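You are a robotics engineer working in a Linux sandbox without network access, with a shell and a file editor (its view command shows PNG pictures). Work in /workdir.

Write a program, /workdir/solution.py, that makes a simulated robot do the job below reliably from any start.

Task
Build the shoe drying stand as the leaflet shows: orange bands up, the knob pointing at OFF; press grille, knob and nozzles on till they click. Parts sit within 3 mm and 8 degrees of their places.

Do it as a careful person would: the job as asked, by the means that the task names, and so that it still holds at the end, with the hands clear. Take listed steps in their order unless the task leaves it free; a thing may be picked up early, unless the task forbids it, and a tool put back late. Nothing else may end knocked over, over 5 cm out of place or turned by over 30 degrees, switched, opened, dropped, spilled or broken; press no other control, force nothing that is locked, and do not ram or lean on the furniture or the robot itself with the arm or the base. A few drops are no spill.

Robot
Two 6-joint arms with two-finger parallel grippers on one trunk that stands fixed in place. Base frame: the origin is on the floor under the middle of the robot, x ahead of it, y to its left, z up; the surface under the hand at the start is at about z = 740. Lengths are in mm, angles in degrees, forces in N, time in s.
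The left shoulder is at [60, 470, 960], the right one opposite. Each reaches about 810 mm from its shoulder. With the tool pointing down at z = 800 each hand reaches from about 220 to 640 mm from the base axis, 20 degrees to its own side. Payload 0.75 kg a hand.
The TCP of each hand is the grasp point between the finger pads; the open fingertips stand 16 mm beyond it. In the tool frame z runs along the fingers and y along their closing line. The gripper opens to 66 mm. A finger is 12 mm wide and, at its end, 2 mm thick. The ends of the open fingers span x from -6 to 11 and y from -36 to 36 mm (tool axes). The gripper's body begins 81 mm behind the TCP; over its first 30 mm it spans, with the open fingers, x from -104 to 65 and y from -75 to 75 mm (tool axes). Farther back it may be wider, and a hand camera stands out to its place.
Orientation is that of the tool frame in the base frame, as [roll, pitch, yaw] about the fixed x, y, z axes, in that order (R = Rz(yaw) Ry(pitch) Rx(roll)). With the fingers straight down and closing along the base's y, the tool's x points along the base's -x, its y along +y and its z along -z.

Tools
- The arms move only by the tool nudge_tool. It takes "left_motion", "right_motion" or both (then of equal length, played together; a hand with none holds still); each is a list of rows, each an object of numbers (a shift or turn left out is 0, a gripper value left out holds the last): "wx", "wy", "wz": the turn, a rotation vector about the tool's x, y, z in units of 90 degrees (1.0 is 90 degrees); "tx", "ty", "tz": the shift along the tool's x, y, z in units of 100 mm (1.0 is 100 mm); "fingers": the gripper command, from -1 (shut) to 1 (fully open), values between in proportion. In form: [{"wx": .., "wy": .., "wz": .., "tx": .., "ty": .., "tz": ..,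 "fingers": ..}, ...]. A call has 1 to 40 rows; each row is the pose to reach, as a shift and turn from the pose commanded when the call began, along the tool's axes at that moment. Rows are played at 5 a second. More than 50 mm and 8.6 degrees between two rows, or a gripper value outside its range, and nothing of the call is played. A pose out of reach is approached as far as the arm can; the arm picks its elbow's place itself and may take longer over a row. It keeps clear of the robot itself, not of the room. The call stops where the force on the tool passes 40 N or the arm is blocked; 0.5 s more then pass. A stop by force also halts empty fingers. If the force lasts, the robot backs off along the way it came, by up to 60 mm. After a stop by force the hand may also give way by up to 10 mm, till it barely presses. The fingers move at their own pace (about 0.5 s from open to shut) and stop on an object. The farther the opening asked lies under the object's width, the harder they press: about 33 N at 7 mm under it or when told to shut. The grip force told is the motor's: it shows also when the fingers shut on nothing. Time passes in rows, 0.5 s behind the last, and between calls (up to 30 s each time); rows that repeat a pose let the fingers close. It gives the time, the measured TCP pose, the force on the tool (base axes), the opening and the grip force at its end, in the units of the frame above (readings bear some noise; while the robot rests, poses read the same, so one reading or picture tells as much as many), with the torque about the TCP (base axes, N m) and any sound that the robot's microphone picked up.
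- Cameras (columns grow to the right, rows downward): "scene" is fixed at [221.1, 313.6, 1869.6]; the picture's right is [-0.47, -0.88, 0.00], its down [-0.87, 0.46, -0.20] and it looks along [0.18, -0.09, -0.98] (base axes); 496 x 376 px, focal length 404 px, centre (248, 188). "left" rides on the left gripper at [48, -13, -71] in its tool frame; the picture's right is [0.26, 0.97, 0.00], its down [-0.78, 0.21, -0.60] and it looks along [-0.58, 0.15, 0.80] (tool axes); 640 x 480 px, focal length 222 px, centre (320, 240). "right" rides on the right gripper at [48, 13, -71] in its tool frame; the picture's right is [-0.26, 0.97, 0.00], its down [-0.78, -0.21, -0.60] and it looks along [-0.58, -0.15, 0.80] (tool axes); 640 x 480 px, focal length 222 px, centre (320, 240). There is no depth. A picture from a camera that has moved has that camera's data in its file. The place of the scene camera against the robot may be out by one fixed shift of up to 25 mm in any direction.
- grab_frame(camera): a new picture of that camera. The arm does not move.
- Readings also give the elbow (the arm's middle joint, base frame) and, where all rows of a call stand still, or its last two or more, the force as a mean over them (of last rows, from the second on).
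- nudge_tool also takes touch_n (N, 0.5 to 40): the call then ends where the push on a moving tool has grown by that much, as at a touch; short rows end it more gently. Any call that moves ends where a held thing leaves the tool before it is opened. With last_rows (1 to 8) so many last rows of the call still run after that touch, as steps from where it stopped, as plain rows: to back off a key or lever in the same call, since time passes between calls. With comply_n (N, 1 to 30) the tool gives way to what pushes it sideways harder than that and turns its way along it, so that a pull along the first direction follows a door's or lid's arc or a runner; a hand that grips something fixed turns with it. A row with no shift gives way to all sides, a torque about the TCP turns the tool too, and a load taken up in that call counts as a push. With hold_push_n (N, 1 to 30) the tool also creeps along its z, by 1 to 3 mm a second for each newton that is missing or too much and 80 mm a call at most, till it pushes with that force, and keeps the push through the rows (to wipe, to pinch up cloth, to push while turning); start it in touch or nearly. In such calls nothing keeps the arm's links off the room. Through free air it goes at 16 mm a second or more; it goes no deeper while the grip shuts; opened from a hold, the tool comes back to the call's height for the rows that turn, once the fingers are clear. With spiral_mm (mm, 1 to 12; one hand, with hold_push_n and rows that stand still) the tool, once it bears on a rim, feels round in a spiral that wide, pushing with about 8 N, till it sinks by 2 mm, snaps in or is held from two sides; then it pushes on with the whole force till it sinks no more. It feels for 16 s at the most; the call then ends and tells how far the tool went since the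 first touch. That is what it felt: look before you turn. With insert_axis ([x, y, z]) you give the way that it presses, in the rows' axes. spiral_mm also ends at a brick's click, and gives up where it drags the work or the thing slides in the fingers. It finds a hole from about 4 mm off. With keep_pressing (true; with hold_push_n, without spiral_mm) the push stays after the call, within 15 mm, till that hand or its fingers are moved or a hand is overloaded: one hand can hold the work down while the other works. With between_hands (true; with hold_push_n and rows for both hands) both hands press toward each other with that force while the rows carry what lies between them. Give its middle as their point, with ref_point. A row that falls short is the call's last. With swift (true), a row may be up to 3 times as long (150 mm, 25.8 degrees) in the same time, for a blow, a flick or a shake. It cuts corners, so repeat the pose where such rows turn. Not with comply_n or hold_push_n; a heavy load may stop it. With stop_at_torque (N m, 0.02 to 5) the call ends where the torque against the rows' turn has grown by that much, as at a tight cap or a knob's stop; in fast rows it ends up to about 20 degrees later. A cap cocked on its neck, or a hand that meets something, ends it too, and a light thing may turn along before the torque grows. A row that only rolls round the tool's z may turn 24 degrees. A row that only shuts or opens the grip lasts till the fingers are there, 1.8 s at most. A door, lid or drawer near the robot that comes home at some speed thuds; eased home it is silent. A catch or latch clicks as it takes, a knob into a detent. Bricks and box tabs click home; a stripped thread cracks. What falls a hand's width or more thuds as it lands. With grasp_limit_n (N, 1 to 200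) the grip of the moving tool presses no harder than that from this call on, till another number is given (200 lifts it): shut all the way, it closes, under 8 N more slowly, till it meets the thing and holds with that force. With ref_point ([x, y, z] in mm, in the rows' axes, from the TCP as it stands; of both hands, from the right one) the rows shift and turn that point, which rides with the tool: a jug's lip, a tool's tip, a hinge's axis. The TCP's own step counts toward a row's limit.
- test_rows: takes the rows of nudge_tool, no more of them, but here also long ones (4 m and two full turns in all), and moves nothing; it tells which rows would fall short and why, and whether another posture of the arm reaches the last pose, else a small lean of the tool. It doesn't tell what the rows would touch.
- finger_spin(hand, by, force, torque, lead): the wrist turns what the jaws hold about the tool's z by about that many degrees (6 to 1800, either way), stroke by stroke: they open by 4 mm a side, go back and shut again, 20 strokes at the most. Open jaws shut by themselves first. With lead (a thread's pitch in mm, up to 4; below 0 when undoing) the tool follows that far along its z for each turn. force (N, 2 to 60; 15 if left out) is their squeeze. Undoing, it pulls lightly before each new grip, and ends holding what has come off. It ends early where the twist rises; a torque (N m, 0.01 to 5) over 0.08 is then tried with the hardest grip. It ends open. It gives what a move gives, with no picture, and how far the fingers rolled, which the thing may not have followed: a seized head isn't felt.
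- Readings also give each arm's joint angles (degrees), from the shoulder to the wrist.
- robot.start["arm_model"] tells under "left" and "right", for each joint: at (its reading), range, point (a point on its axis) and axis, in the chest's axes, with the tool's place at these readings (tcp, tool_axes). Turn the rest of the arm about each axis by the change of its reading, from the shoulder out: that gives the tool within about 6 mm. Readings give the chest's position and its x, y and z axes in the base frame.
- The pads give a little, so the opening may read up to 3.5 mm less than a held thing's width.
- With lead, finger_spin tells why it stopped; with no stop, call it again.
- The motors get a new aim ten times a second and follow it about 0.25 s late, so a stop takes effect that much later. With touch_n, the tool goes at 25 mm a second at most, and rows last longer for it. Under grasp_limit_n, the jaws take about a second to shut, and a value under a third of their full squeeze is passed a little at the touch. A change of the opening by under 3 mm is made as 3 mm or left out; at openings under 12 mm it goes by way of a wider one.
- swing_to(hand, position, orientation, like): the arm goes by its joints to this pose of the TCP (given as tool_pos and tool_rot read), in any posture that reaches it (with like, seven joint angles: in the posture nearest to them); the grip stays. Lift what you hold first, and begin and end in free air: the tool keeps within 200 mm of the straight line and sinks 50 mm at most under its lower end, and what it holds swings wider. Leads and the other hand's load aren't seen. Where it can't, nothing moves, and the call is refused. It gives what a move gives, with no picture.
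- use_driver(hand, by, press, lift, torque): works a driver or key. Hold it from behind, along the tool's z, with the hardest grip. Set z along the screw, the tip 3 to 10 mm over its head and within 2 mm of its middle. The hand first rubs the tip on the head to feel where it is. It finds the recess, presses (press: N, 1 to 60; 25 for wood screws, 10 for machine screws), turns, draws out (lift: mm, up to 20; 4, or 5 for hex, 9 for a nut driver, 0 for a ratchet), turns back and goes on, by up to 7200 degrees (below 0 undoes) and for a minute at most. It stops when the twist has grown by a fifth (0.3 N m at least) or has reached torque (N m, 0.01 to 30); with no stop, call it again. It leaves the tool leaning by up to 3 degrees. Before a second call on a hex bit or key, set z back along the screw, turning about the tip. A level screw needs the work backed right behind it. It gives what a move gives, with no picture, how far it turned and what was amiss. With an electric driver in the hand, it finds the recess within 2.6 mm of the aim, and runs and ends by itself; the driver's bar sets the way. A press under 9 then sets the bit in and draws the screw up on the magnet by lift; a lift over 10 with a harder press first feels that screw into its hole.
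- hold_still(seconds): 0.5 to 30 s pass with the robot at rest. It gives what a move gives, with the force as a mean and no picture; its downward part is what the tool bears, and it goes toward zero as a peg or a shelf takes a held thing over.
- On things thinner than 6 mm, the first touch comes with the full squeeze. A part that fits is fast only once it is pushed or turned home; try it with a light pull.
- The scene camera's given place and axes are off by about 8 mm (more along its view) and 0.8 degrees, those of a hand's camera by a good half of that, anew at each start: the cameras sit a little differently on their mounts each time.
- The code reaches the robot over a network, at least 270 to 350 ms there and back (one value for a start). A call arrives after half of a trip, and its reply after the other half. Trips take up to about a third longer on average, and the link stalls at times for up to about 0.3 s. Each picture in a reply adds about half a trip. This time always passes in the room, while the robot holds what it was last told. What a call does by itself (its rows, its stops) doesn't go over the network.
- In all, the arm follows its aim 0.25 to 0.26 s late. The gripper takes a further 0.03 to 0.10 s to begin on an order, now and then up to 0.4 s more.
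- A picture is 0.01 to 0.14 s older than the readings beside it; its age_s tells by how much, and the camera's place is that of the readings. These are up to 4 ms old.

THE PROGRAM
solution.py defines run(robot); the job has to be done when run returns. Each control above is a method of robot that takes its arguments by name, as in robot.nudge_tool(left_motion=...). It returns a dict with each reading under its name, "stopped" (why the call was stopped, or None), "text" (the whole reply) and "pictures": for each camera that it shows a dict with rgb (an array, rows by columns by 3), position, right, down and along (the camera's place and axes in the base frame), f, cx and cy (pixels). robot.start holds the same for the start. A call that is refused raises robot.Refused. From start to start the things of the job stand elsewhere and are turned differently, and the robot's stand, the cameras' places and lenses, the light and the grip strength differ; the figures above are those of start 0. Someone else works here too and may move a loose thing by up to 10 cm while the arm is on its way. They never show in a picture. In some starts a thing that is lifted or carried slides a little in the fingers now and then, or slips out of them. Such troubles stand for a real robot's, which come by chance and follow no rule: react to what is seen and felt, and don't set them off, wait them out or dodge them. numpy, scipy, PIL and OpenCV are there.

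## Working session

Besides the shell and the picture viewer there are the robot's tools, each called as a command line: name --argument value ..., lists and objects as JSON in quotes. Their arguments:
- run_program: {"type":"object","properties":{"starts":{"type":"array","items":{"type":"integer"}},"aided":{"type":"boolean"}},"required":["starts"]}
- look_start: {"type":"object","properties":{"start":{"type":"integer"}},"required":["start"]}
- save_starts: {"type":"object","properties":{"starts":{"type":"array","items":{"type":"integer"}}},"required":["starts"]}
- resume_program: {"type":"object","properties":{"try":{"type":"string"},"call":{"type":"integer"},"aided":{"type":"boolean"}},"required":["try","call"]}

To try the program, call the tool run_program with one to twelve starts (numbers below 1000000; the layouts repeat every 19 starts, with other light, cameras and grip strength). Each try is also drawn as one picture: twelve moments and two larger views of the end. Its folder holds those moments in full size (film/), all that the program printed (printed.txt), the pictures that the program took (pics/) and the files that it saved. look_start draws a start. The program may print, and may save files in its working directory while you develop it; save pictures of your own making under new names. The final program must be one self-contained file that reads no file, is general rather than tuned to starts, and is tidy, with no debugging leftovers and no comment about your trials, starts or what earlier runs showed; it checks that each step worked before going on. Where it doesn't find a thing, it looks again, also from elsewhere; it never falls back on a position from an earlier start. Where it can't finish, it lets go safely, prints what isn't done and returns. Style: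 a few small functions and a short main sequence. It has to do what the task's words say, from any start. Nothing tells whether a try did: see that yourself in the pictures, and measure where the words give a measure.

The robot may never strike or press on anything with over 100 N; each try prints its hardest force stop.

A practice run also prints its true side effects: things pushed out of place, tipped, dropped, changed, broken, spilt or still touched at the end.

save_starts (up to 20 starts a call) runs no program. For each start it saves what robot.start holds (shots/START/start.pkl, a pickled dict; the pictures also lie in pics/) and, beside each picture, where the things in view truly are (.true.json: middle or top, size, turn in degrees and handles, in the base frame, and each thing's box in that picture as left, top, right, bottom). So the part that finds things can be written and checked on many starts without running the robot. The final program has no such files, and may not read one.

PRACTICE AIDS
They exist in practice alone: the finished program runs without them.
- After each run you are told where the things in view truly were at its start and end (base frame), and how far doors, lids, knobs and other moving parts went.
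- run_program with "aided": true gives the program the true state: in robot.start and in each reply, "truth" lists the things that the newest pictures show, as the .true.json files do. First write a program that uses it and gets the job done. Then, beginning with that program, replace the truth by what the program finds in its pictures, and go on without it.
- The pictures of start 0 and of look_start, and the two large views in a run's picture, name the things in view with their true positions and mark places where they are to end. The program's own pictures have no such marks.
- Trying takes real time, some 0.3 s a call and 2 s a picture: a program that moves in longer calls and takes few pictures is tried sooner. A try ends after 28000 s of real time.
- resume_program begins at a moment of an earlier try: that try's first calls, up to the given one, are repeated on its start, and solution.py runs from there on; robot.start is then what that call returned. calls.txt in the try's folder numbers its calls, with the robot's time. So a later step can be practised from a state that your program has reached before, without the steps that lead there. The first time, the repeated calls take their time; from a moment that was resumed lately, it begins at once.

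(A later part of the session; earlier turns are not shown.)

run_program --starts '[0,1,2,3,4,5,6,7,8,9]'

```text
start 0: the program ran to its end; ended at 94 s after 60 calls; force stops 0; side effects: none; picture: runs/007_start0/film.png
truly, at the start (base frame, mm): drying stand base middle [464.0, 271.0, 778.0], turned -91.0 degrees; drip cup middle [362.0, 513.0, 747.0], turned -163.0 degrees; short air tube middle [328.0, 55.0, 782.0], turned -122.0 degrees; cedar insert middle [317.0, 586.0, 755.0], turned -146.0 degrees; drip cup middle [264.0, -45.0, 747.0], turned 151.0 degrees; short air tube middle [461.0, 715.0, 782.0], turned -129.0 degrees; cedar insert middle [577.0, 652.0, 755.0], turned -171.0 degrees; drip cup middle [266.0, 684.0, 747.0], turned -121.0 degrees; long air tube middle [427.0, -91.0, 805.0], turned 32.0 degrees; cedar insert middle [331.0, 346.0, 755.0], turned 2.0 degrees; drip cup middle [274.0, -132.0, 747.0], turned 106.0 degrees; long air tube middle [297.0, 418.0, 805.0], turned -107.0 degrees; cedar insert middle [608.0, -75.0, 755.0], turned 172.0 degrees; air filter middle [600.0, 80.0, 749.0], turned -178.0 degrees; air nozzle middle [342.0, 739.0, 761.0], turned 91.0 degrees; air nozzle middle [481.0, 612.0, 761.0], turned 152.0 degrees
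truly, at the end (base frame, mm): drying stand base middle [464.0, 271.0, 778.0], turned -91.0 degrees; drip cup middle [362.0, 513.0, 747.0], turned -163.0 degrees; short air tube middle [328.0, 55.0, 782.0], turned -122.0 degrees; cedar insert middle [317.0, 586.0, 755.0], turned -146.0 degrees; drip cup middle [264.0, -45.0, 747.0], turned 151.0 degrees; short air tube middle [461.0, 715.0, 782.0], turned -129.0 degrees; cedar insert middle [577.0, 652.0, 755.0], turned -171.0 degrees; drip cup middle [266.0, 684.0, 747.0], turned -121.0 degrees; long air tube middle [427.0, -91.0, 805.0], turned 32.0 degrees; cedar insert middle [331.0, 346.0, 755.0], turned 2.0 degrees; drip cup middle [274.0, -132.0, 747.0], turned 106.0 degrees; long air tube middle [297.0, 418.0, 805.0], turned -107.0 degrees; cedar insert middle [608.0, -75.0, 755.0], turned 172.0 degrees; air filter middle [600.0, 80.0, 749.0], turned -178.0 degrees; air nozzle middle [342.0, 739.0, 761.0], turned 91.0 degrees; air nozzle middle [481.0, 612.0, 761.0], turned 152.0 degrees

start 1: the program ran to its end; ended at 96 s after 60 calls; force stops 0; side effects: none; picture: runs/007_start1/film.png
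truly, at the start (base frame, mm): drying stand base middle [525.0, 140.0, 778.0], turned -89.0 degrees; drip cup middle [334.0, 626.0, 747.0], turned -149.0 degrees; short air tube middle [674.0, 64.0, 782.0], turned 48.0 degrees; cedar insert middle [406.0, 352.0, 755.0], turned 61.0 degrees; drip cup middle [559.0, -155.0, 747.0], turned -91.0 degrees; short air tube middle [550.0, 355.0, 782.0], turned 125.0 degrees; cedar insert middle [407.0, 106.0, 755.0], turned -161.0 degrees; drip cup middle [327.0, 236.0, 747.0], turned -109.0 degrees; long air tube middle [294.0, -112.0, 805.0], turned 98.0 degrees; cedar insert middle [336.0, 3.0, 755.0], turned -63.0 degrees; drip cup middle [327.0, -185.0, 747.0], turned 28.0 degrees; long air tube middle [552.0, 443.0, 805.0], turned -166.0 degrees; cedar insert middle [497.0, -237.0, 755.0], turned 123.0 degrees; air filter middle [300.0, 79.0, 749.0], turned 102.0 degrees; air nozzle middle [468.0, 421.0, 761.0], turned -148.0 degrees; air nozzle middle [536.0, 516.0, 761.0], turned -131.0 degrees
truly, at the end (base frame, mm): drying stand base middle [525.0, 140.0, 778.0], turned -89.0 degrees; drip cup middle [334.0, 626.0, 747.0], turned -149.0 degrees; short air tube middle [674.0, 64.0, 782.0], turned 48.0 degrees; cedar insert middle [406.0, 352.0, 755.0], turned 61.0 degrees; drip cup middle [559.0, -155.0, 747.0], turned -91.0 degrees; short air tube middle [550.0, 355.0, 782.0], turned 125.0 degrees; cedar insert middle [407.0, 106.0, 755.0], turned -161.0 degrees; drip cup middle [327.0, 236.0, 747.0], turned -109.0 degrees; long air tube middle [294.0, -112.0, 805.0], turned 98.0 degrees; cedar insert middle [336.0, 3.0, 755.0], turned -63.0 degrees; drip cup middle [327.0, -185.0, 747.0], turned 28.0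 degrees; long air tube middle [552.0, 443.0, 805.0], turned -166.0 degrees; cedar insert middle [497.0, -237.0, 755.0], turned 123.0 degrees; air filter middle [300.0, 79.0, 749.0], turned 102.0 degrees; air nozzle middle [468.0, 421.0, 761.0], turned -148.0 degrees; air nozzle middle [536.0, 516.0, 761.0], turned -131.0 degrees

start 2: the program ran to its end; ended at 90 s after 60 calls; force stops 0; side effects: none; picture: runs/007_start2/film.png
truly, at the start (base frame, mm): drying stand base middle [498.0, 207.0, 778.0], turned -95.0 degrees; drip cup middle [290.0, 429.0, 747.0], turned -145.0 degrees; short air tube middle [330.0, 226.0, 782.0], turned -132.0 degrees; cedar insert middle [599.0, 628.0, 755.0], turned 20.0 degrees; drip cup middle [474.0, -54.0, 747.0], turned 113.0 degrees; short air tube middle [667.0, 330.0, 782.0], turned -36.0 degrees; cedar insert middle [512.0, 504.0, 755.0], turned -153.0 degrees; drip cup middle [311.0, 554.0, 747.0], turned -164.0 degrees; long air tube middle [313.0, 26.0, 805.0], turned 5.0 degrees; cedar insert middle [560.0, -205.0, 755.0], turned 152.0 degrees; drip cup middle [356.0, -38.0, 747.0], turned 172.0 degrees; long air tube middle [443.0, 746.0, 805.0], turned -84.0 degrees; cedar insert middle [348.0, -245.0, 755.0], turned 79.0 degrees; air filter middle [470.0, 440.0, 749.0], turned 111.0 degrees; air nozzle middle [377.0, 470.0, 761.0], turned -87.0 degrees; air nozzle middle [317.0, 652.0, 761.0], turned -66.0 degrees
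truly, at the end (base frame, mm): drying stand base middle [498.0, 207.0, 778.0], turned -95.0 degrees; drip cup middle [290.0, 429.0, 747.0], turned -145.0 degrees; short air tube middle [330.0, 226.0, 782.0], turned -132.0 degrees; cedar insert middle [599.0, 628.0, 755.0], turned 20.0 degrees; drip cup middle [474.0, -54.0, 747.0], turned 113.0 degrees; short air tube middle [667.0, 330.0, 782.0], turned -36.0 degrees; cedar insert middle [512.0, 504.0, 755.0], turned -153.0 degrees; drip cup middle [311.0, 554.0, 747.0], turned -164.0 degrees; long air tube middle [313.0, 26.0, 805.0], turned 5.0 degrees; cedar insert middle [560.0, -205.0, 755.0], turned 152.0 degrees; drip cup middle [356.0, -38.0, 747.0], turned 172.0 degrees; long air tube middle [443.0, 746.0, 805.0], turned -84.0 degrees; cedar insert middle [348.0, -245.0, 755.0], turned 79.0 degrees; air filter middle [470.0, 440.0, 749.0], turned 111.0 degrees; air nozzle middle [377.0, 470.0, 761.0], turned -87.0 degrees; air nozzle middle [317.0, 652.0, 761.0], turned -66.0 degrees

start 3: the program ran to its end; ended at 90 s after 60 calls; force stops 0; side effects: none; picture: runs/007_start3/film.png
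truly, at the start (base frame, mm): drying stand base middle [563.0, 275.0, 778.0], turned -90.0 degrees; drip cup middle [327.0, 554.0, 747.0], turned 0.0 degrees; short air tube middle [704.0, 162.0, 782.0], turned 125.0 degrees; cedar insert middle [698.0, 477.0, 755.0], turned 73.0 degrees; drip cup middle [555.0, -112.0, 747.0], turned -119.0 degrees; short air tube middle [681.0, 286.0, 782.0], turned -42.0 degrees; cedar insert middle [400.0, 521.0, 755.0], turned -106.0 degrees; drip cup middle [479.0, 540.0, 747.0], turned -140.0 degrees; long air tube middle [497.0, -6.0, 805.0], turned -10.0 degrees; cedar insert middle [392.0, -198.0, 755.0], turned -120.0 degrees; drip cup middle [376.0, -23.0, 747.0], turned 178.0 degrees; long air tube middle [566.0, 543.0, 805.0], turned 11.0 degrees; cedar insert middle [350.0, 143.0, 755.0], turned -136.0 degrees; air filter middle [444.0, 107.0, 749.0], turned -73.0 degrees; air nozzle middle [368.0, 724.0, 761.0], turned 27.0 degrees; air nozzle middle [546.0, 731.0, 761.0], turned 98.0 degrees
truly, at the end (base frame, mm): drying stand base middle [563.0, 275.0, 778.0], turned -90.0 degrees; drip cup middle [327.0, 554.0, 747.0], turned 0.0 degrees; short air tube middle [704.0, 162.0, 782.0], turned 125.0 degrees; cedar insert middle [698.0, 477.0, 755.0], turned 73.0 degrees; drip cup middle [555.0, -112.0, 747.0], turned -119.0 degrees; short air tube middle [681.0, 286.0, 782.0], turned -42.0 degrees; cedar insert middle [400.0, 521.0, 755.0], turned -106.0 degrees; drip cup middle [479.0, 540.0, 747.0], turned -140.0 degrees; long air tube middle [497.0, -6.0, 805.0], turned -10.0 degrees; cedar insert middle [392.0, -198.0, 755.0], turned -120.0 degrees; drip cup middle [376.0, -23.0, 747.0], turned 178.0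 degrees; long air tube middle [566.0, 543.0, 805.0], turned 11.0 degrees; cedar insert middle [350.0, 143.0, 755.0], turned -136.0 degrees; air filter middle [444.0, 107.0, 749.0], turned -73.0 degrees; air nozzle middle [368.0, 724.0, 761.0], turned 27.0 degrees; air nozzle middle [546.0, 731.0, 761.0], turned 98.0 degrees

start 4: the program ran to its end; ended at 91 s after 60 calls; force stops 0; side effects: none; picture: runs/007_start4/film.png
truly, at the start (base frame, mm): drying stand base middle [582.0, 221.0, 778.0], turned 74.0 degrees; drip cup middle [410.0, 322.0, 747.0], turned 13.0 degrees; short air tube middle [496.0, -79.0, 782.0], turned -39.0 degrees; cedar insert middle [581.0, 570.0, 755.0], turned 108.0 degrees; drip cup middle [321.0, -31.0, 747.0], turned -97.0 degrees; short air tube middle [306.0, 558.0, 782.0], turned 167.0 degrees; cedar insert middle [383.0, 510.0, 755.0], turned 72.0 degrees; drip cup middle [448.0, 674.0, 747.0], turned -97.0 degrees; long air tube middle [552.0, -184.0, 805.0], turned -28.0 degrees; cedar insert middle [563.0, -33.0, 755.0], turned 178.0 degrees; drip cup middle [413.0, -213.0, 747.0], turned -172.0 degrees; long air tube middle [654.0, 471.0, 805.0], turned 74.0 degrees; cedar insert middle [409.0, -9.0, 755.0], turned -38.0 degrees; air filter middle [389.0, 47.0, 749.0], turned -167.0 degrees; air nozzle middle [654.0, 573.0, 761.0], turned -139.0 degrees; air nozzle middle [354.0, 747.0, 761.0], turned -178.0 degrees
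truly, at the end (base frame, mm): drying stand base middle [582.0, 221.0, 778.0], turned 74.0 degrees; drip cup middle [410.0, 322.0, 747.0], turned 13.0 degrees; short air tube middle [496.0, -79.0, 782.0], turned -39.0 degrees; cedar insert middle [581.0, 570.0, 755.0], turned 108.0 degrees; drip cup middle [321.0, -31.0, 747.0], turned -97.0 degrees; short air tube middle [306.0, 558.0, 782.0], turned 167.0 degrees; cedar insert middle [383.0, 510.0, 755.0], turned 72.0 degrees; drip cup middle [448.0, 674.0, 747.0], turned -97.0 degrees; long air tube middle [552.0, -184.0, 805.0], turned -28.0 degrees; cedar insert middle [563.0, -33.0, 755.0], turned 178.0 degrees; drip cup middle [413.0, -213.0, 747.0], turned -172.0 degrees; long air tube middle [654.0, 471.0, 805.0], turned 74.0 degrees; cedar insert middle [409.0, -9.0, 755.0], turned -38.0 degrees; air filter middle [389.0, 47.0, 749.0], turned -167.0 degrees; air nozzle middle [654.0, 573.0, 761.0], turned -139.0 degrees; air nozzle middle [354.0, 747.0, 761.0], turned -178.0 degrees

start 5: the program ran to its end; ended at 89 s after 60 calls; force stops 0; side effects: none; picture: runs/007_start5/film.png
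truly, at the start (base frame, mm): drying stand base middle [447.0, 240.0, 778.0], turned 87.0 degrees; drip cup middle [541.0, 509.0, 747.0], turned -165.0 degrees; short air tube middle [597.0, -45.0, 782.0], turned 57.0 degrees; cedar insert middle [564.0, 313.0, 755.0], turned 123.0 degrees; drip cup middle [320.0, -51.0, 747.0], turned -145.0 degrees; short air tube middle [566.0, 259.0, 782.0], turned -131.0 degrees; cedar insert middle [292.0, 454.0, 755.0], turned 26.0 degrees; drip cup middle [449.0, 733.0, 747.0], turned -129.0 degrees; long air tube middle [569.0, -214.0, 805.0], turned -10.0 degrees; cedar insert middle [278.0, 31.0, 755.0], turned 78.0 degrees; drip cup middle [316.0, -167.0, 747.0], turned 177.0 degrees; long air tube middle [322.0, 307.0, 805.0], turned -103.0 degrees; cedar insert middle [354.0, -249.0, 755.0], turned -32.0 degrees; air filter middle [342.0, 29.0, 749.0], turned -77.0 degrees; air nozzle middle [489.0, 645.0, 761.0], turned 159.0 degrees; air nozzle middle [420.0, 498.0, 761.0], turned -59.0 degrees
truly, at the end (base frame, mm): drying stand base middle [447.0, 240.0, 778.0], turned 87.0 degrees; drip cup middle [541.0, 509.0, 747.0], turned -165.0 degrees; short air tube middle [597.0, -45.0, 782.0], turned 57.0 degrees; cedar insert middle [564.0, 313.0, 755.0], turned 123.0 degrees; drip cup middle [320.0, -51.0, 747.0], turned -145.0 degrees; short air tube middle [566.0, 259.0, 782.0], turned -131.0 degrees; drip cup middle [449.0, 733.0, 747.0], turned -129.0 degrees; long air tube middle [569.0, -214.0, 805.0], turned -10.0 degrees; cedar insert middle [278.0, 31.0, 755.0], turned 78.0 degrees; drip cup middle [316.0, -167.0, 747.0], turned 177.0 degrees; long air tube middle [322.0, 307.0, 805.0], turned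 -103.0 degrees; cedar insert middle [354.0, -249.0, 755.0], turned -32.0 degrees; air filter middle [342.0, 29.0, 749.0], turned -77.0 degrees; air nozzle middle [489.0, 645.0, 761.0], turned 159.0 degrees; air nozzle middle [420.0, 498.0, 761.0], turned -59.0 degrees; air nozzle middle [612.0, -146.0, 761.0], turned -41.0 degrees

start 6: the program ran to its end; ended at 92 s after 60 calls; force stops 0; side effects: none; picture: runs/007_start6/film.png
truly, at the start (base frame, mm): drying stand base middle [484.0, 319.0, 778.0], turned -88.0 degrees; drip cup middle [338.0, 707.0, 747.0], turned -114.0 degrees; short air tube middle [624.0, -15.0, 782.0], turned 80.0 degrees; cedar insert middle [339.0, 826.0, 755.0], turned 20.0 degrees; drip cup middle [328.0, 53.0, 747.0], turned 126.0 degrees; short air tube middle [712.0, 519.0, 782.0], turned -66.0 degrees; cedar insert middle [525.0, 755.0, 755.0], turned -99.0 degrees; drip cup middle [300.0, 611.0, 747.0], turned 54.0 degrees; long air tube middle [302.0, 182.0, 805.0], turned -49.0 degrees; cedar insert middle [308.0, 284.0, 755.0], turned 79.0 degrees; drip cup middle [331.0, -118.0, 747.0], turned -42.0 degrees; long air tube middle [793.0, 565.0, 805.0], turned -170.0 degrees; cedar insert middle [647.0, 124.0, 755.0], turned 153.0 degrees; air filter middle [620.0, 328.0, 749.0], turned -151.0 degrees; air nozzle middle [544.0, 546.0, 761.0], turned 111.0 degrees; air nozzle middle [514.0, 651.0, 761.0], turned -137.0 degrees
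truly, at the end (base frame, mm): drying stand base middle [484.0, 319.0, 778.0], turned -88.0 degrees; drip cup middle [338.0, 707.0, 747.0], turned -114.0 degrees; short air tube middle [624.0, -15.0, 782.0], turned 80.0 degrees; cedar insert middle [339.0, 826.0, 755.0], turned 20.0 degrees; drip cup middle [328.0, 53.0, 747.0], turned 126.0 degrees; short air tube middle [712.0, 519.0, 782.0], turned -66.0 degrees; cedar insert middle [525.0, 755.0, 755.0], turned -99.0 degrees; drip cup middle [300.0, 611.0, 747.0], turned 54.0 degrees; long air tube middle [302.0, 182.0, 805.0], turned -49.0 degrees; cedar insert middle [308.0, 284.0, 755.0], turned 79.0 degrees; drip cup middle [331.0, -118.0, 747.0], turned -42.0 degrees; long air tube middle [793.0, 565.0, 805.0], turned -170.0 degrees; cedar insert middle [647.0, 124.0, 755.0], turned 153.0 degrees; air filter middle [620.0, 328.0, 749.0], turned -151.0 degrees; air nozzle middle [544.0, 546.0, 761.0], turned 111.0 degrees; air nozzle middle [514.0, 651.0, 761.0], turned -137.0 degrees

start 7: the program ran to its end; ended at 90 s after 60 calls; force stops 0; side effects: none; picture: runs/007_start7/film.png
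truly, at the start (base frame, mm): drying stand base middle [501.0, 234.0, 778.0], turned -93.0 degrees; drip cup middle [471.0, 689.0, 747.0], turned -45.0 degrees; short air tube middle [595.0, -7.0, 782.0], turned 154.0 degrees; cedar insert middle [370.0, 637.0, 755.0], turned 67.0 degrees; drip cup middle [398.0, -61.0, 747.0], turned -149.0 degrees; short air tube middle [663.0, 477.0, 782.0], turned 40.0 degrees; cedar insert middle [323.0, 280.0, 755.0], turned -43.0 degrees; drip cup middle [590.0, 479.0, 747.0], turned -5.0 degrees; long air tube middle [572.0, -150.0, 805.0], turned -96.0 degrees; cedar insert middle [639.0, -69.0, 755.0], turned 149.0 degrees; drip cup middle [385.0, -201.0, 747.0], turned -113.0 degrees; long air tube middle [479.0, 484.0, 805.0], turned 170.0 degrees; cedar insert middle [572.0, -229.0, 755.0], turned 12.0 degrees; air filter middle [415.0, 457.0, 749.0], turned 77.0 degrees; air nozzle middle [625.0, 377.0, 761.0], turned -93.0 degrees; air nozzle middle [570.0, 679.0, 761.0], turned -162.0 degrees
truly, at the end (base frame, mm): drying stand base middle [501.0, 234.0, 778.0], turned -93.0 degrees; drip cup middle [471.0, 689.0, 747.0], turned -45.0 degrees; short air tube middle [595.0, -7.0, 782.0], turned 154.0 degrees; cedar insert middle [370.0, 637.0, 755.0], turned 67.0 degrees; drip cup middle [398.0, -61.0, 747.0], turned -149.0 degrees; short air tube middle [663.0, 477.0, 782.0], turned 40.0 degrees; cedar insert middle [323.0, 280.0, 755.0], turned -43.0 degrees; drip cup middle [590.0, 479.0, 747.0], turned -5.0 degrees; long air tube middle [572.0, -150.0, 805.0], turned -96.0 degrees; cedar insert middle [639.0, -69.0, 755.0], turned 149.0 degrees; drip cup middle [385.0, -201.0, 747.0], turned -113.0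 degrees; long air tube middle [479.0, 484.0, 805.0], turned 170.0 degrees; cedar insert middle [572.0, -229.0, 755.0], turned 12.0 degrees; air filter middle [415.0, 457.0, 749.0], turned 77.0 degrees; air nozzle middle [625.0, 377.0, 761.0], turned -93.0 degrees; air nozzle middle [570.0, 679.0, 761.0], turned -162.0 degrees

start 8: the program ran to its end; ended at 92 s after 60 calls; force stops 0; side effects: none; picture: runs/007_start8/film.png
truly, at the start (base frame, mm): drying stand base middle [577.0, 181.0, 778.0], turned -80.0 degrees; drip cup middle [362.0, 587.0, 747.0], turned 119.0 degrees; short air tube middle [298.0, 32.0, 782.0], turned 105.0 degrees; cedar insert middle [489.0, 489.0, 755.0], turned 75.0 degrees; drip cup middle [604.0, -82.0, 747.0], turned -62.0 degrees; short air tube middle [540.0, 464.0, 782.0], turned -10.0 degrees; cedar insert middle [363.0, 54.0, 755.0], turned -125.0 degrees; drip cup middle [327.0, 477.0, 747.0], turned 49.0 degrees; long air tube middle [418.0, -254.0, 805.0], turned -65.0 degrees; cedar insert middle [427.0, 77.0, 755.0], turned 130.0 degrees; drip cup middle [487.0, -166.0, 747.0], turned 169.0 degrees; long air tube middle [410.0, 282.0, 805.0], turned -5.0 degrees; cedar insert middle [309.0, 93.0, 755.0], turned 142.0 degrees; air filter middle [439.0, -88.0, 749.0], turned -97.0 degrees; air nozzle middle [569.0, 533.0, 761.0], turned 25.0 degrees; air nozzle middle [396.0, 385.0, 761.0], turned -17.0 degrees
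truly, at the end (base frame, mm): drying stand base middle [577.0, 181.0, 778.0], turned -80.0 degrees; drip cup middle [362.0, 587.0, 747.0], turned 119.0 degrees; short air tube middle [298.0, 32.0, 782.0], turned 105.0 degrees; cedar insert middle [489.0, 489.0, 755.0], turned 75.0 degrees; drip cup middle [604.0, -82.0, 747.0], turned -62.0 degrees; short air tube middle [540.0, 464.0, 782.0], turned -10.0 degrees; cedar insert middle [363.0, 54.0, 755.0], turned -125.0 degrees; drip cup middle [327.0, 477.0, 747.0], turned 49.0 degrees; long air tube middle [418.0, -254.0, 805.0], turned -65.0 degrees; cedar insert middle [427.0, 77.0, 755.0], turned 130.0 degrees; drip cup middle [487.0, -166.0, 747.0], turned 169.0 degrees; long air tube middle [410.0, 282.0, 805.0], turned -5.0 degrees; cedar insert middle [309.0, 93.0, 755.0], turned 142.0 degrees; air filter middle [439.0, -88.0, 749.0], turned -97.0 degrees; air nozzle middle [569.0, 533.0, 761.0], turned 25.0 degrees; air nozzle middle [396.0, 385.0, 761.0], turned -17.0 degrees

start 9: the program ran to its end; ended at 93 s after 60 calls; force stops 0; side effects: none; picture: runs/007_start9/film.png
truly, at the start (base frame, mm): drying stand base middle [513.0, 225.0, 778.0], turned -90.0 degrees; drip cup middle [500.0, 709.0, 747.0], turned -68.0 degrees; short air tube middle [369.0, 69.0, 782.0], turned -6.0 degrees; cedar insert middle [359.0, 549.0, 755.0], turned 108.0 degrees; drip cup middle [438.0, -112.0, 747.0], turned -145.0 degrees; short air tube middle [554.0, 462.0, 782.0], turned 93.0 degrees; cedar insert middle [286.0, 355.0, 755.0], turned 143.0 degrees; drip cup middle [391.0, 460.0, 747.0], turned -128.0 degrees; long air tube middle [440.0, -221.0, 805.0], turned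 -41.0 degrees; cedar insert middle [380.0, 271.0, 755.0], turned -74.0 degrees; drip cup middle [620.0, -81.0, 747.0], turned 6.0 degrees; long air tube middle [670.0, 592.0, 805.0], turned -74.0 degrees; cedar insert middle [605.0, -208.0, 755.0], turned -54.0 degrees; air filter middle [303.0, 267.0, 749.0], turned -93.0 degrees; air nozzle middle [424.0, 575.0, 761.0], turned -108.0 degrees; air nozzle middle [642.0, 247.0, 761.0], turned -71.0 degrees
truly, at the end (base frame, mm): drying stand base middle [513.0, 225.0, 778.0], turned -90.0 degrees; drip cup middle [500.0, 709.0, 747.0], turned -68.0 degrees; short air tube middle [369.0, 69.0, 782.0], turned -6.0 degrees; cedar insert middle [359.0, 549.0, 755.0], turned 108.0 degrees; drip cup middle [438.0, -112.0, 747.0], turned -145.0 degrees; short air tube middle [554.0, 462.0, 782.0], turned 93.0 degrees; cedar insert middle [286.0, 355.0, 755.0], turned 143.0 degrees; drip cup middle [391.0, 460.0, 747.0], turned -128.0 degrees; long air tube middle [440.0, -221.0, 805.0], turned -41.0 degrees; cedar insert middle [380.0, 271.0, 755.0], turned -74.0 degrees; drip cup middle [620.0, -81.0, 747.0], turned 6.0 degrees; long air tube middle [670.0, 592.0, 805.0], turned -74.0 degrees; cedar insert middle [605.0, -208.0, 755.0], turned -54.0 degrees; air filter middle [303.0, 267.0, 749.0], turned -93.0 degrees; air nozzle middle [424.0, 575.0, 761.0], turned -108.0 degrees; air nozzle middle [642.0, 247.0, 761.0], turned -71.0 degrees
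```

```bash
cd /workdir; ls; cat src/a_arm.py; cat survey_test.py
```

```text
ba.py
ba2.py
ba3.py
cal15.pkl
fr.py
fv.py
geom.pkl
gripview.py
kin.py
km.py
km2.py
ortho.py
ov.py
pics
runs
shots
solution.py
src
start0
survey_test.py
tools.py
v
"""Builds the shoe drying stand.

The arms first look the table over and calibrate themselves on what they see. Then each part is
picked, measured in the hand, led onto its seat, pressed home and checked in a new picture.
Lengths are in mm; poses are 4 x 4 matrices in the robot's base frame.
"""
import math
from dataclasses import dataclass, field

import cv2
import numpy as np
from scipy import ndimage
from scipy.spatial.transform import Rotation

TABLE = 740.0
UP = np.array([0.0, 0.0, 1.0])


class Trouble(Exception):
    """A step did not work out."""


# ---------------------------------------------------------------- poses

def pose(place=(0, 0, 0), turn=(0, 0, 0)):
    """The pose at a place, turned by a rotation vector in degrees."""
    matrix = np.eye(4)
    matrix[:3, :3] = cv2.Rodrigues(np.radians(np.array(turn, float)))[0]
    matrix[:3, 3] = place
    return matrix


def spin(degrees):
    return pose(turn=(0, 0, degrees))


def inverse(matrix):
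    return np.linalg.inv(matrix)


def carry(matrix, points):
    return points @ matrix[:3, :3].T + matrix[:3, 3]


def turn_of(matrix):
    return Rotation.from_matrix(matrix[:3, :3]).as_rotvec(degrees=True)


def shifted(matrix, shift):
    return pose(shift) @ matrix


def nudged(matrix, step):
    """The pose turned about its own origin by step[:3] and shifted by step[3:], in base axes."""
    return pose(matrix[:3, 3] + step[3:], step[:3]) @ shifted(matrix, -matrix[:3, 3])


def twists(axes, origin):
    """The motions of turns about the axes through origin (per degree) and of shifts along them."""
    turns = np.radians(np.c_[axes.T, np.cross(origin, axes.T)])
    return np.r_[turns, np.c_[np.zeros((3, 3)), axes.T]]


def angle(first, second):
    return math.degrees(math.atan2(np.linalg.norm(np.cross(first, second)), first @ second))


def pointing(heading, lean, roll=0):
    """A tool that points down, but for a lean toward the heading."""
    return spin(heading) @ pose(turn=(0, 180 - lean, 0)) @ spin(roll)


# ---------------------------------------------------------------- arm model

JOINT_AXES = np.eye(3)[[2, 1, 1, 0, 1, 0]]
LINKS = np.array([[0, 0, 0], [60, 0, 300], [0, 0, 0], [300, 0, 0], [0, 0, 0], [200, 0, 0]], float)
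UPPER_ARM, FOREARM, HAND = math.hypot(60, 300), 300.0, 200.0
ELBOW_ZERO = np.array([0, 0, -90, 0, 0, 0])
FLANGE = pose(turn=(0, 90, 0))


def chain(shoulder, joints):
    """The frame of each joint, and last the tool's pose."""
    frames = [shoulder]
    for axis, link, degrees in zip(JOINT_AXES, LINKS, joints + ELBOW_ZERO):
        frames.append(frames[-1] @ pose(turn=axis * degrees) @ pose(link))
    return frames[:-1] + [frames[-1] @ FLANGE]


def solve_joints(shoulder, tool):
    """The joint angles that put the tool there with the elbow up, or None."""
    local = inverse(shoulder) @ tool
    x, y, z = local[:3, 3] - HAND * local[:3, 2]
    span = math.hypot(x, y, z)
    if not 100 < span < UPPER_ARM + FOREARM:
        return None
    rise, heading = math.asin(z / span), math.atan2(y, x)
    upper = rise + math.acos((UPPER_ARM ** 2 + span ** 2 - FOREARM ** 2) / (2 * UPPER_ARM * span))
    fore = math.acos((FOREARM ** 2 + span ** 2 - UPPER_ARM ** 2) / (2 * FOREARM * span)) - rise
    forearm = spin(math.degrees(heading)) @ pose(turn=(0, math.degrees(fore), 0))
    wrist = forearm[:3, :3].T @ local[:3, :3] @ FLANGE[:3, :3].T
    lift = math.pi / 2 - upper - math.atan2(60, 300)
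    return np.degrees([heading, lift, fore + math.pi / 2 - lift, math.atan2(wrist[1, 0], -wrist[2, 0]),
                       math.acos(min(1, wrist[0, 0])), math.atan2(wrist[0, 1], wrist[0, 2])])


def tool_reading(reply, side):
    turn = Rotation.from_euler("xyz", reply[side + "_tool_rot"], degrees=True)
    return pose(reply[side + "_tool_pos"], turn.as_rotvec(degrees=True))


def camera_reading(picture):
    axes = np.array([picture["right"], picture["down"], picture["along"]], float).T
    return pose(picture["position"], Rotation.from_matrix(axes).as_rotvec(degrees=True))


class Fitted:
    """Something whose figures are fitted to pictures; error holds how far they are off their prior."""

    def correct(self, step):
        self.error = self.error + step


class SceneCamera(Fitted):
    spread = np.array([1, 1, 1, 20, 20, 20.0])

    def __init__(self):
        self.error = np.zeros(6)

    def camera(self, reading):
        return nudged(reading, self.error)

    def motions(self, reading):
        return twists(np.eye(3), self.camera(reading)[:3, 3])


class ArmModel(Fitted):
    """Where an arm truly is: offsets of its joints, of its mount and of its camera are fitted."""
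    spread = np.array([1, 1, 1, 4, 4, 4, 0.4, 0.4, 0.1, 5, 5, 1, 0.4, 0.4, 0.4, 5, 5, 5])

    def __init__(self, start, side):
        self.side = side
        self.error = np.zeros(18)
        self.shoulder = pose(np.add(start["chest position"], start["arm_model"][side]["point"][1]))
        self.bracket = inverse(tool_reading(start, side)) @ camera_reading(start["pictures"][side])

    @property
    def mount(self):
        return nudged(self.shoulder, self.error[6:12])

    @property
    def lens(self):
        """The camera's true pose in the tool frame."""
        return nudged(self.bracket, self.error[12:])

    def frames(self, joints):
        return chain(self.mount, joints + self.error[:6])

    def joints_for(self, tool):
        """The joint readings at which the tool truly has this pose, or None."""
        joints = solve_joints(self.mount, tool)
        return None if joints is None else joints - self.error[:6]

    def frames_at(self, reading):
        return self.frames(solve_joints(self.shoulder, reading @ inverse(self.bracket)))

    def camera(self, reading):
        return self.frames_at(reading)[-1] @ self.lens

    def motions(self, reading):
        *frames, tool = self.frames_at(reading)
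        axes = np.array([frame[:3, :3] @ axis for frame, axis in zip(frames, JOINT_AXES)])
        joints = np.radians(np.c_[axes, np.cross([frame[:3, 3] for frame in frames], axes)])
        return np.r_[joints, twists(np.eye(3), self.mount[:3, 3]), twists(tool[:3, :3], (tool @ self.lens)[:3, 3])]

SURVEY = {"left": ((330, 700, 990, 20, 0, 0), (520, 640, 980, 10, 15, -75), (400, 480, 970, 0, -10, 60), (540, 400, 980, -10, 10, -140),
                   (300, 330, 990, -60, 15, -20), (440, 230, 950, 10, 20, 10), (540, 130, 970, -35, 30, 140), (380, 60, 990, -50, 0, -50), (480, 300, 950, -70, 20, 30)),
          "right": ((300, -290, 990, 20, 0, 0), (520, -230, 980, 25, 15, 70), (400, -90, 970, 45, -10, -70), (530, -70, 980, 40, 25, -140),
                    (290, 30, 990, 65, 15, 70), (440, 80, 970, 55, 35, 10), (490, -20, 950, 20, 30, -30), (380, 20, 970, 80, 20, 150), (450, -150, 950, 70, 20, 30))}
PARK = {"left": (130, 800, 1080, 78, 0), "right": (300, -560, 1080, -20, 0)}
import pickle
def run(robot):
    log=[]
    def go(h,T):
        robot.swing_to(hand=h,position=list(map(float,T[:3,3])),orientation=list(map(float,Rotation.from_matrix(T[:3,:3]).as_euler('xyz',degrees=True))))
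    def park(h): go(h,shifted(pointing(*PARK[h][3:]),PARK[h][:3]))
    def snap(h):
        r=robot.hold_still(seconds=0.5); g=robot.grab_frame(camera=h); log.append(dict(hand=h,r=r,pic=g['pictures'][h]))
    park('right'); park('left'); snap('scene')
    for h in('left','right'):
        for s in SURVEY[h]:
            go(h,shifted(pointing(*s[3:]),s[:3])); snap(h)
        park(h)
    pickle.dump(dict(log=log,start=robot.start),open('log.pkl','wb'))
```

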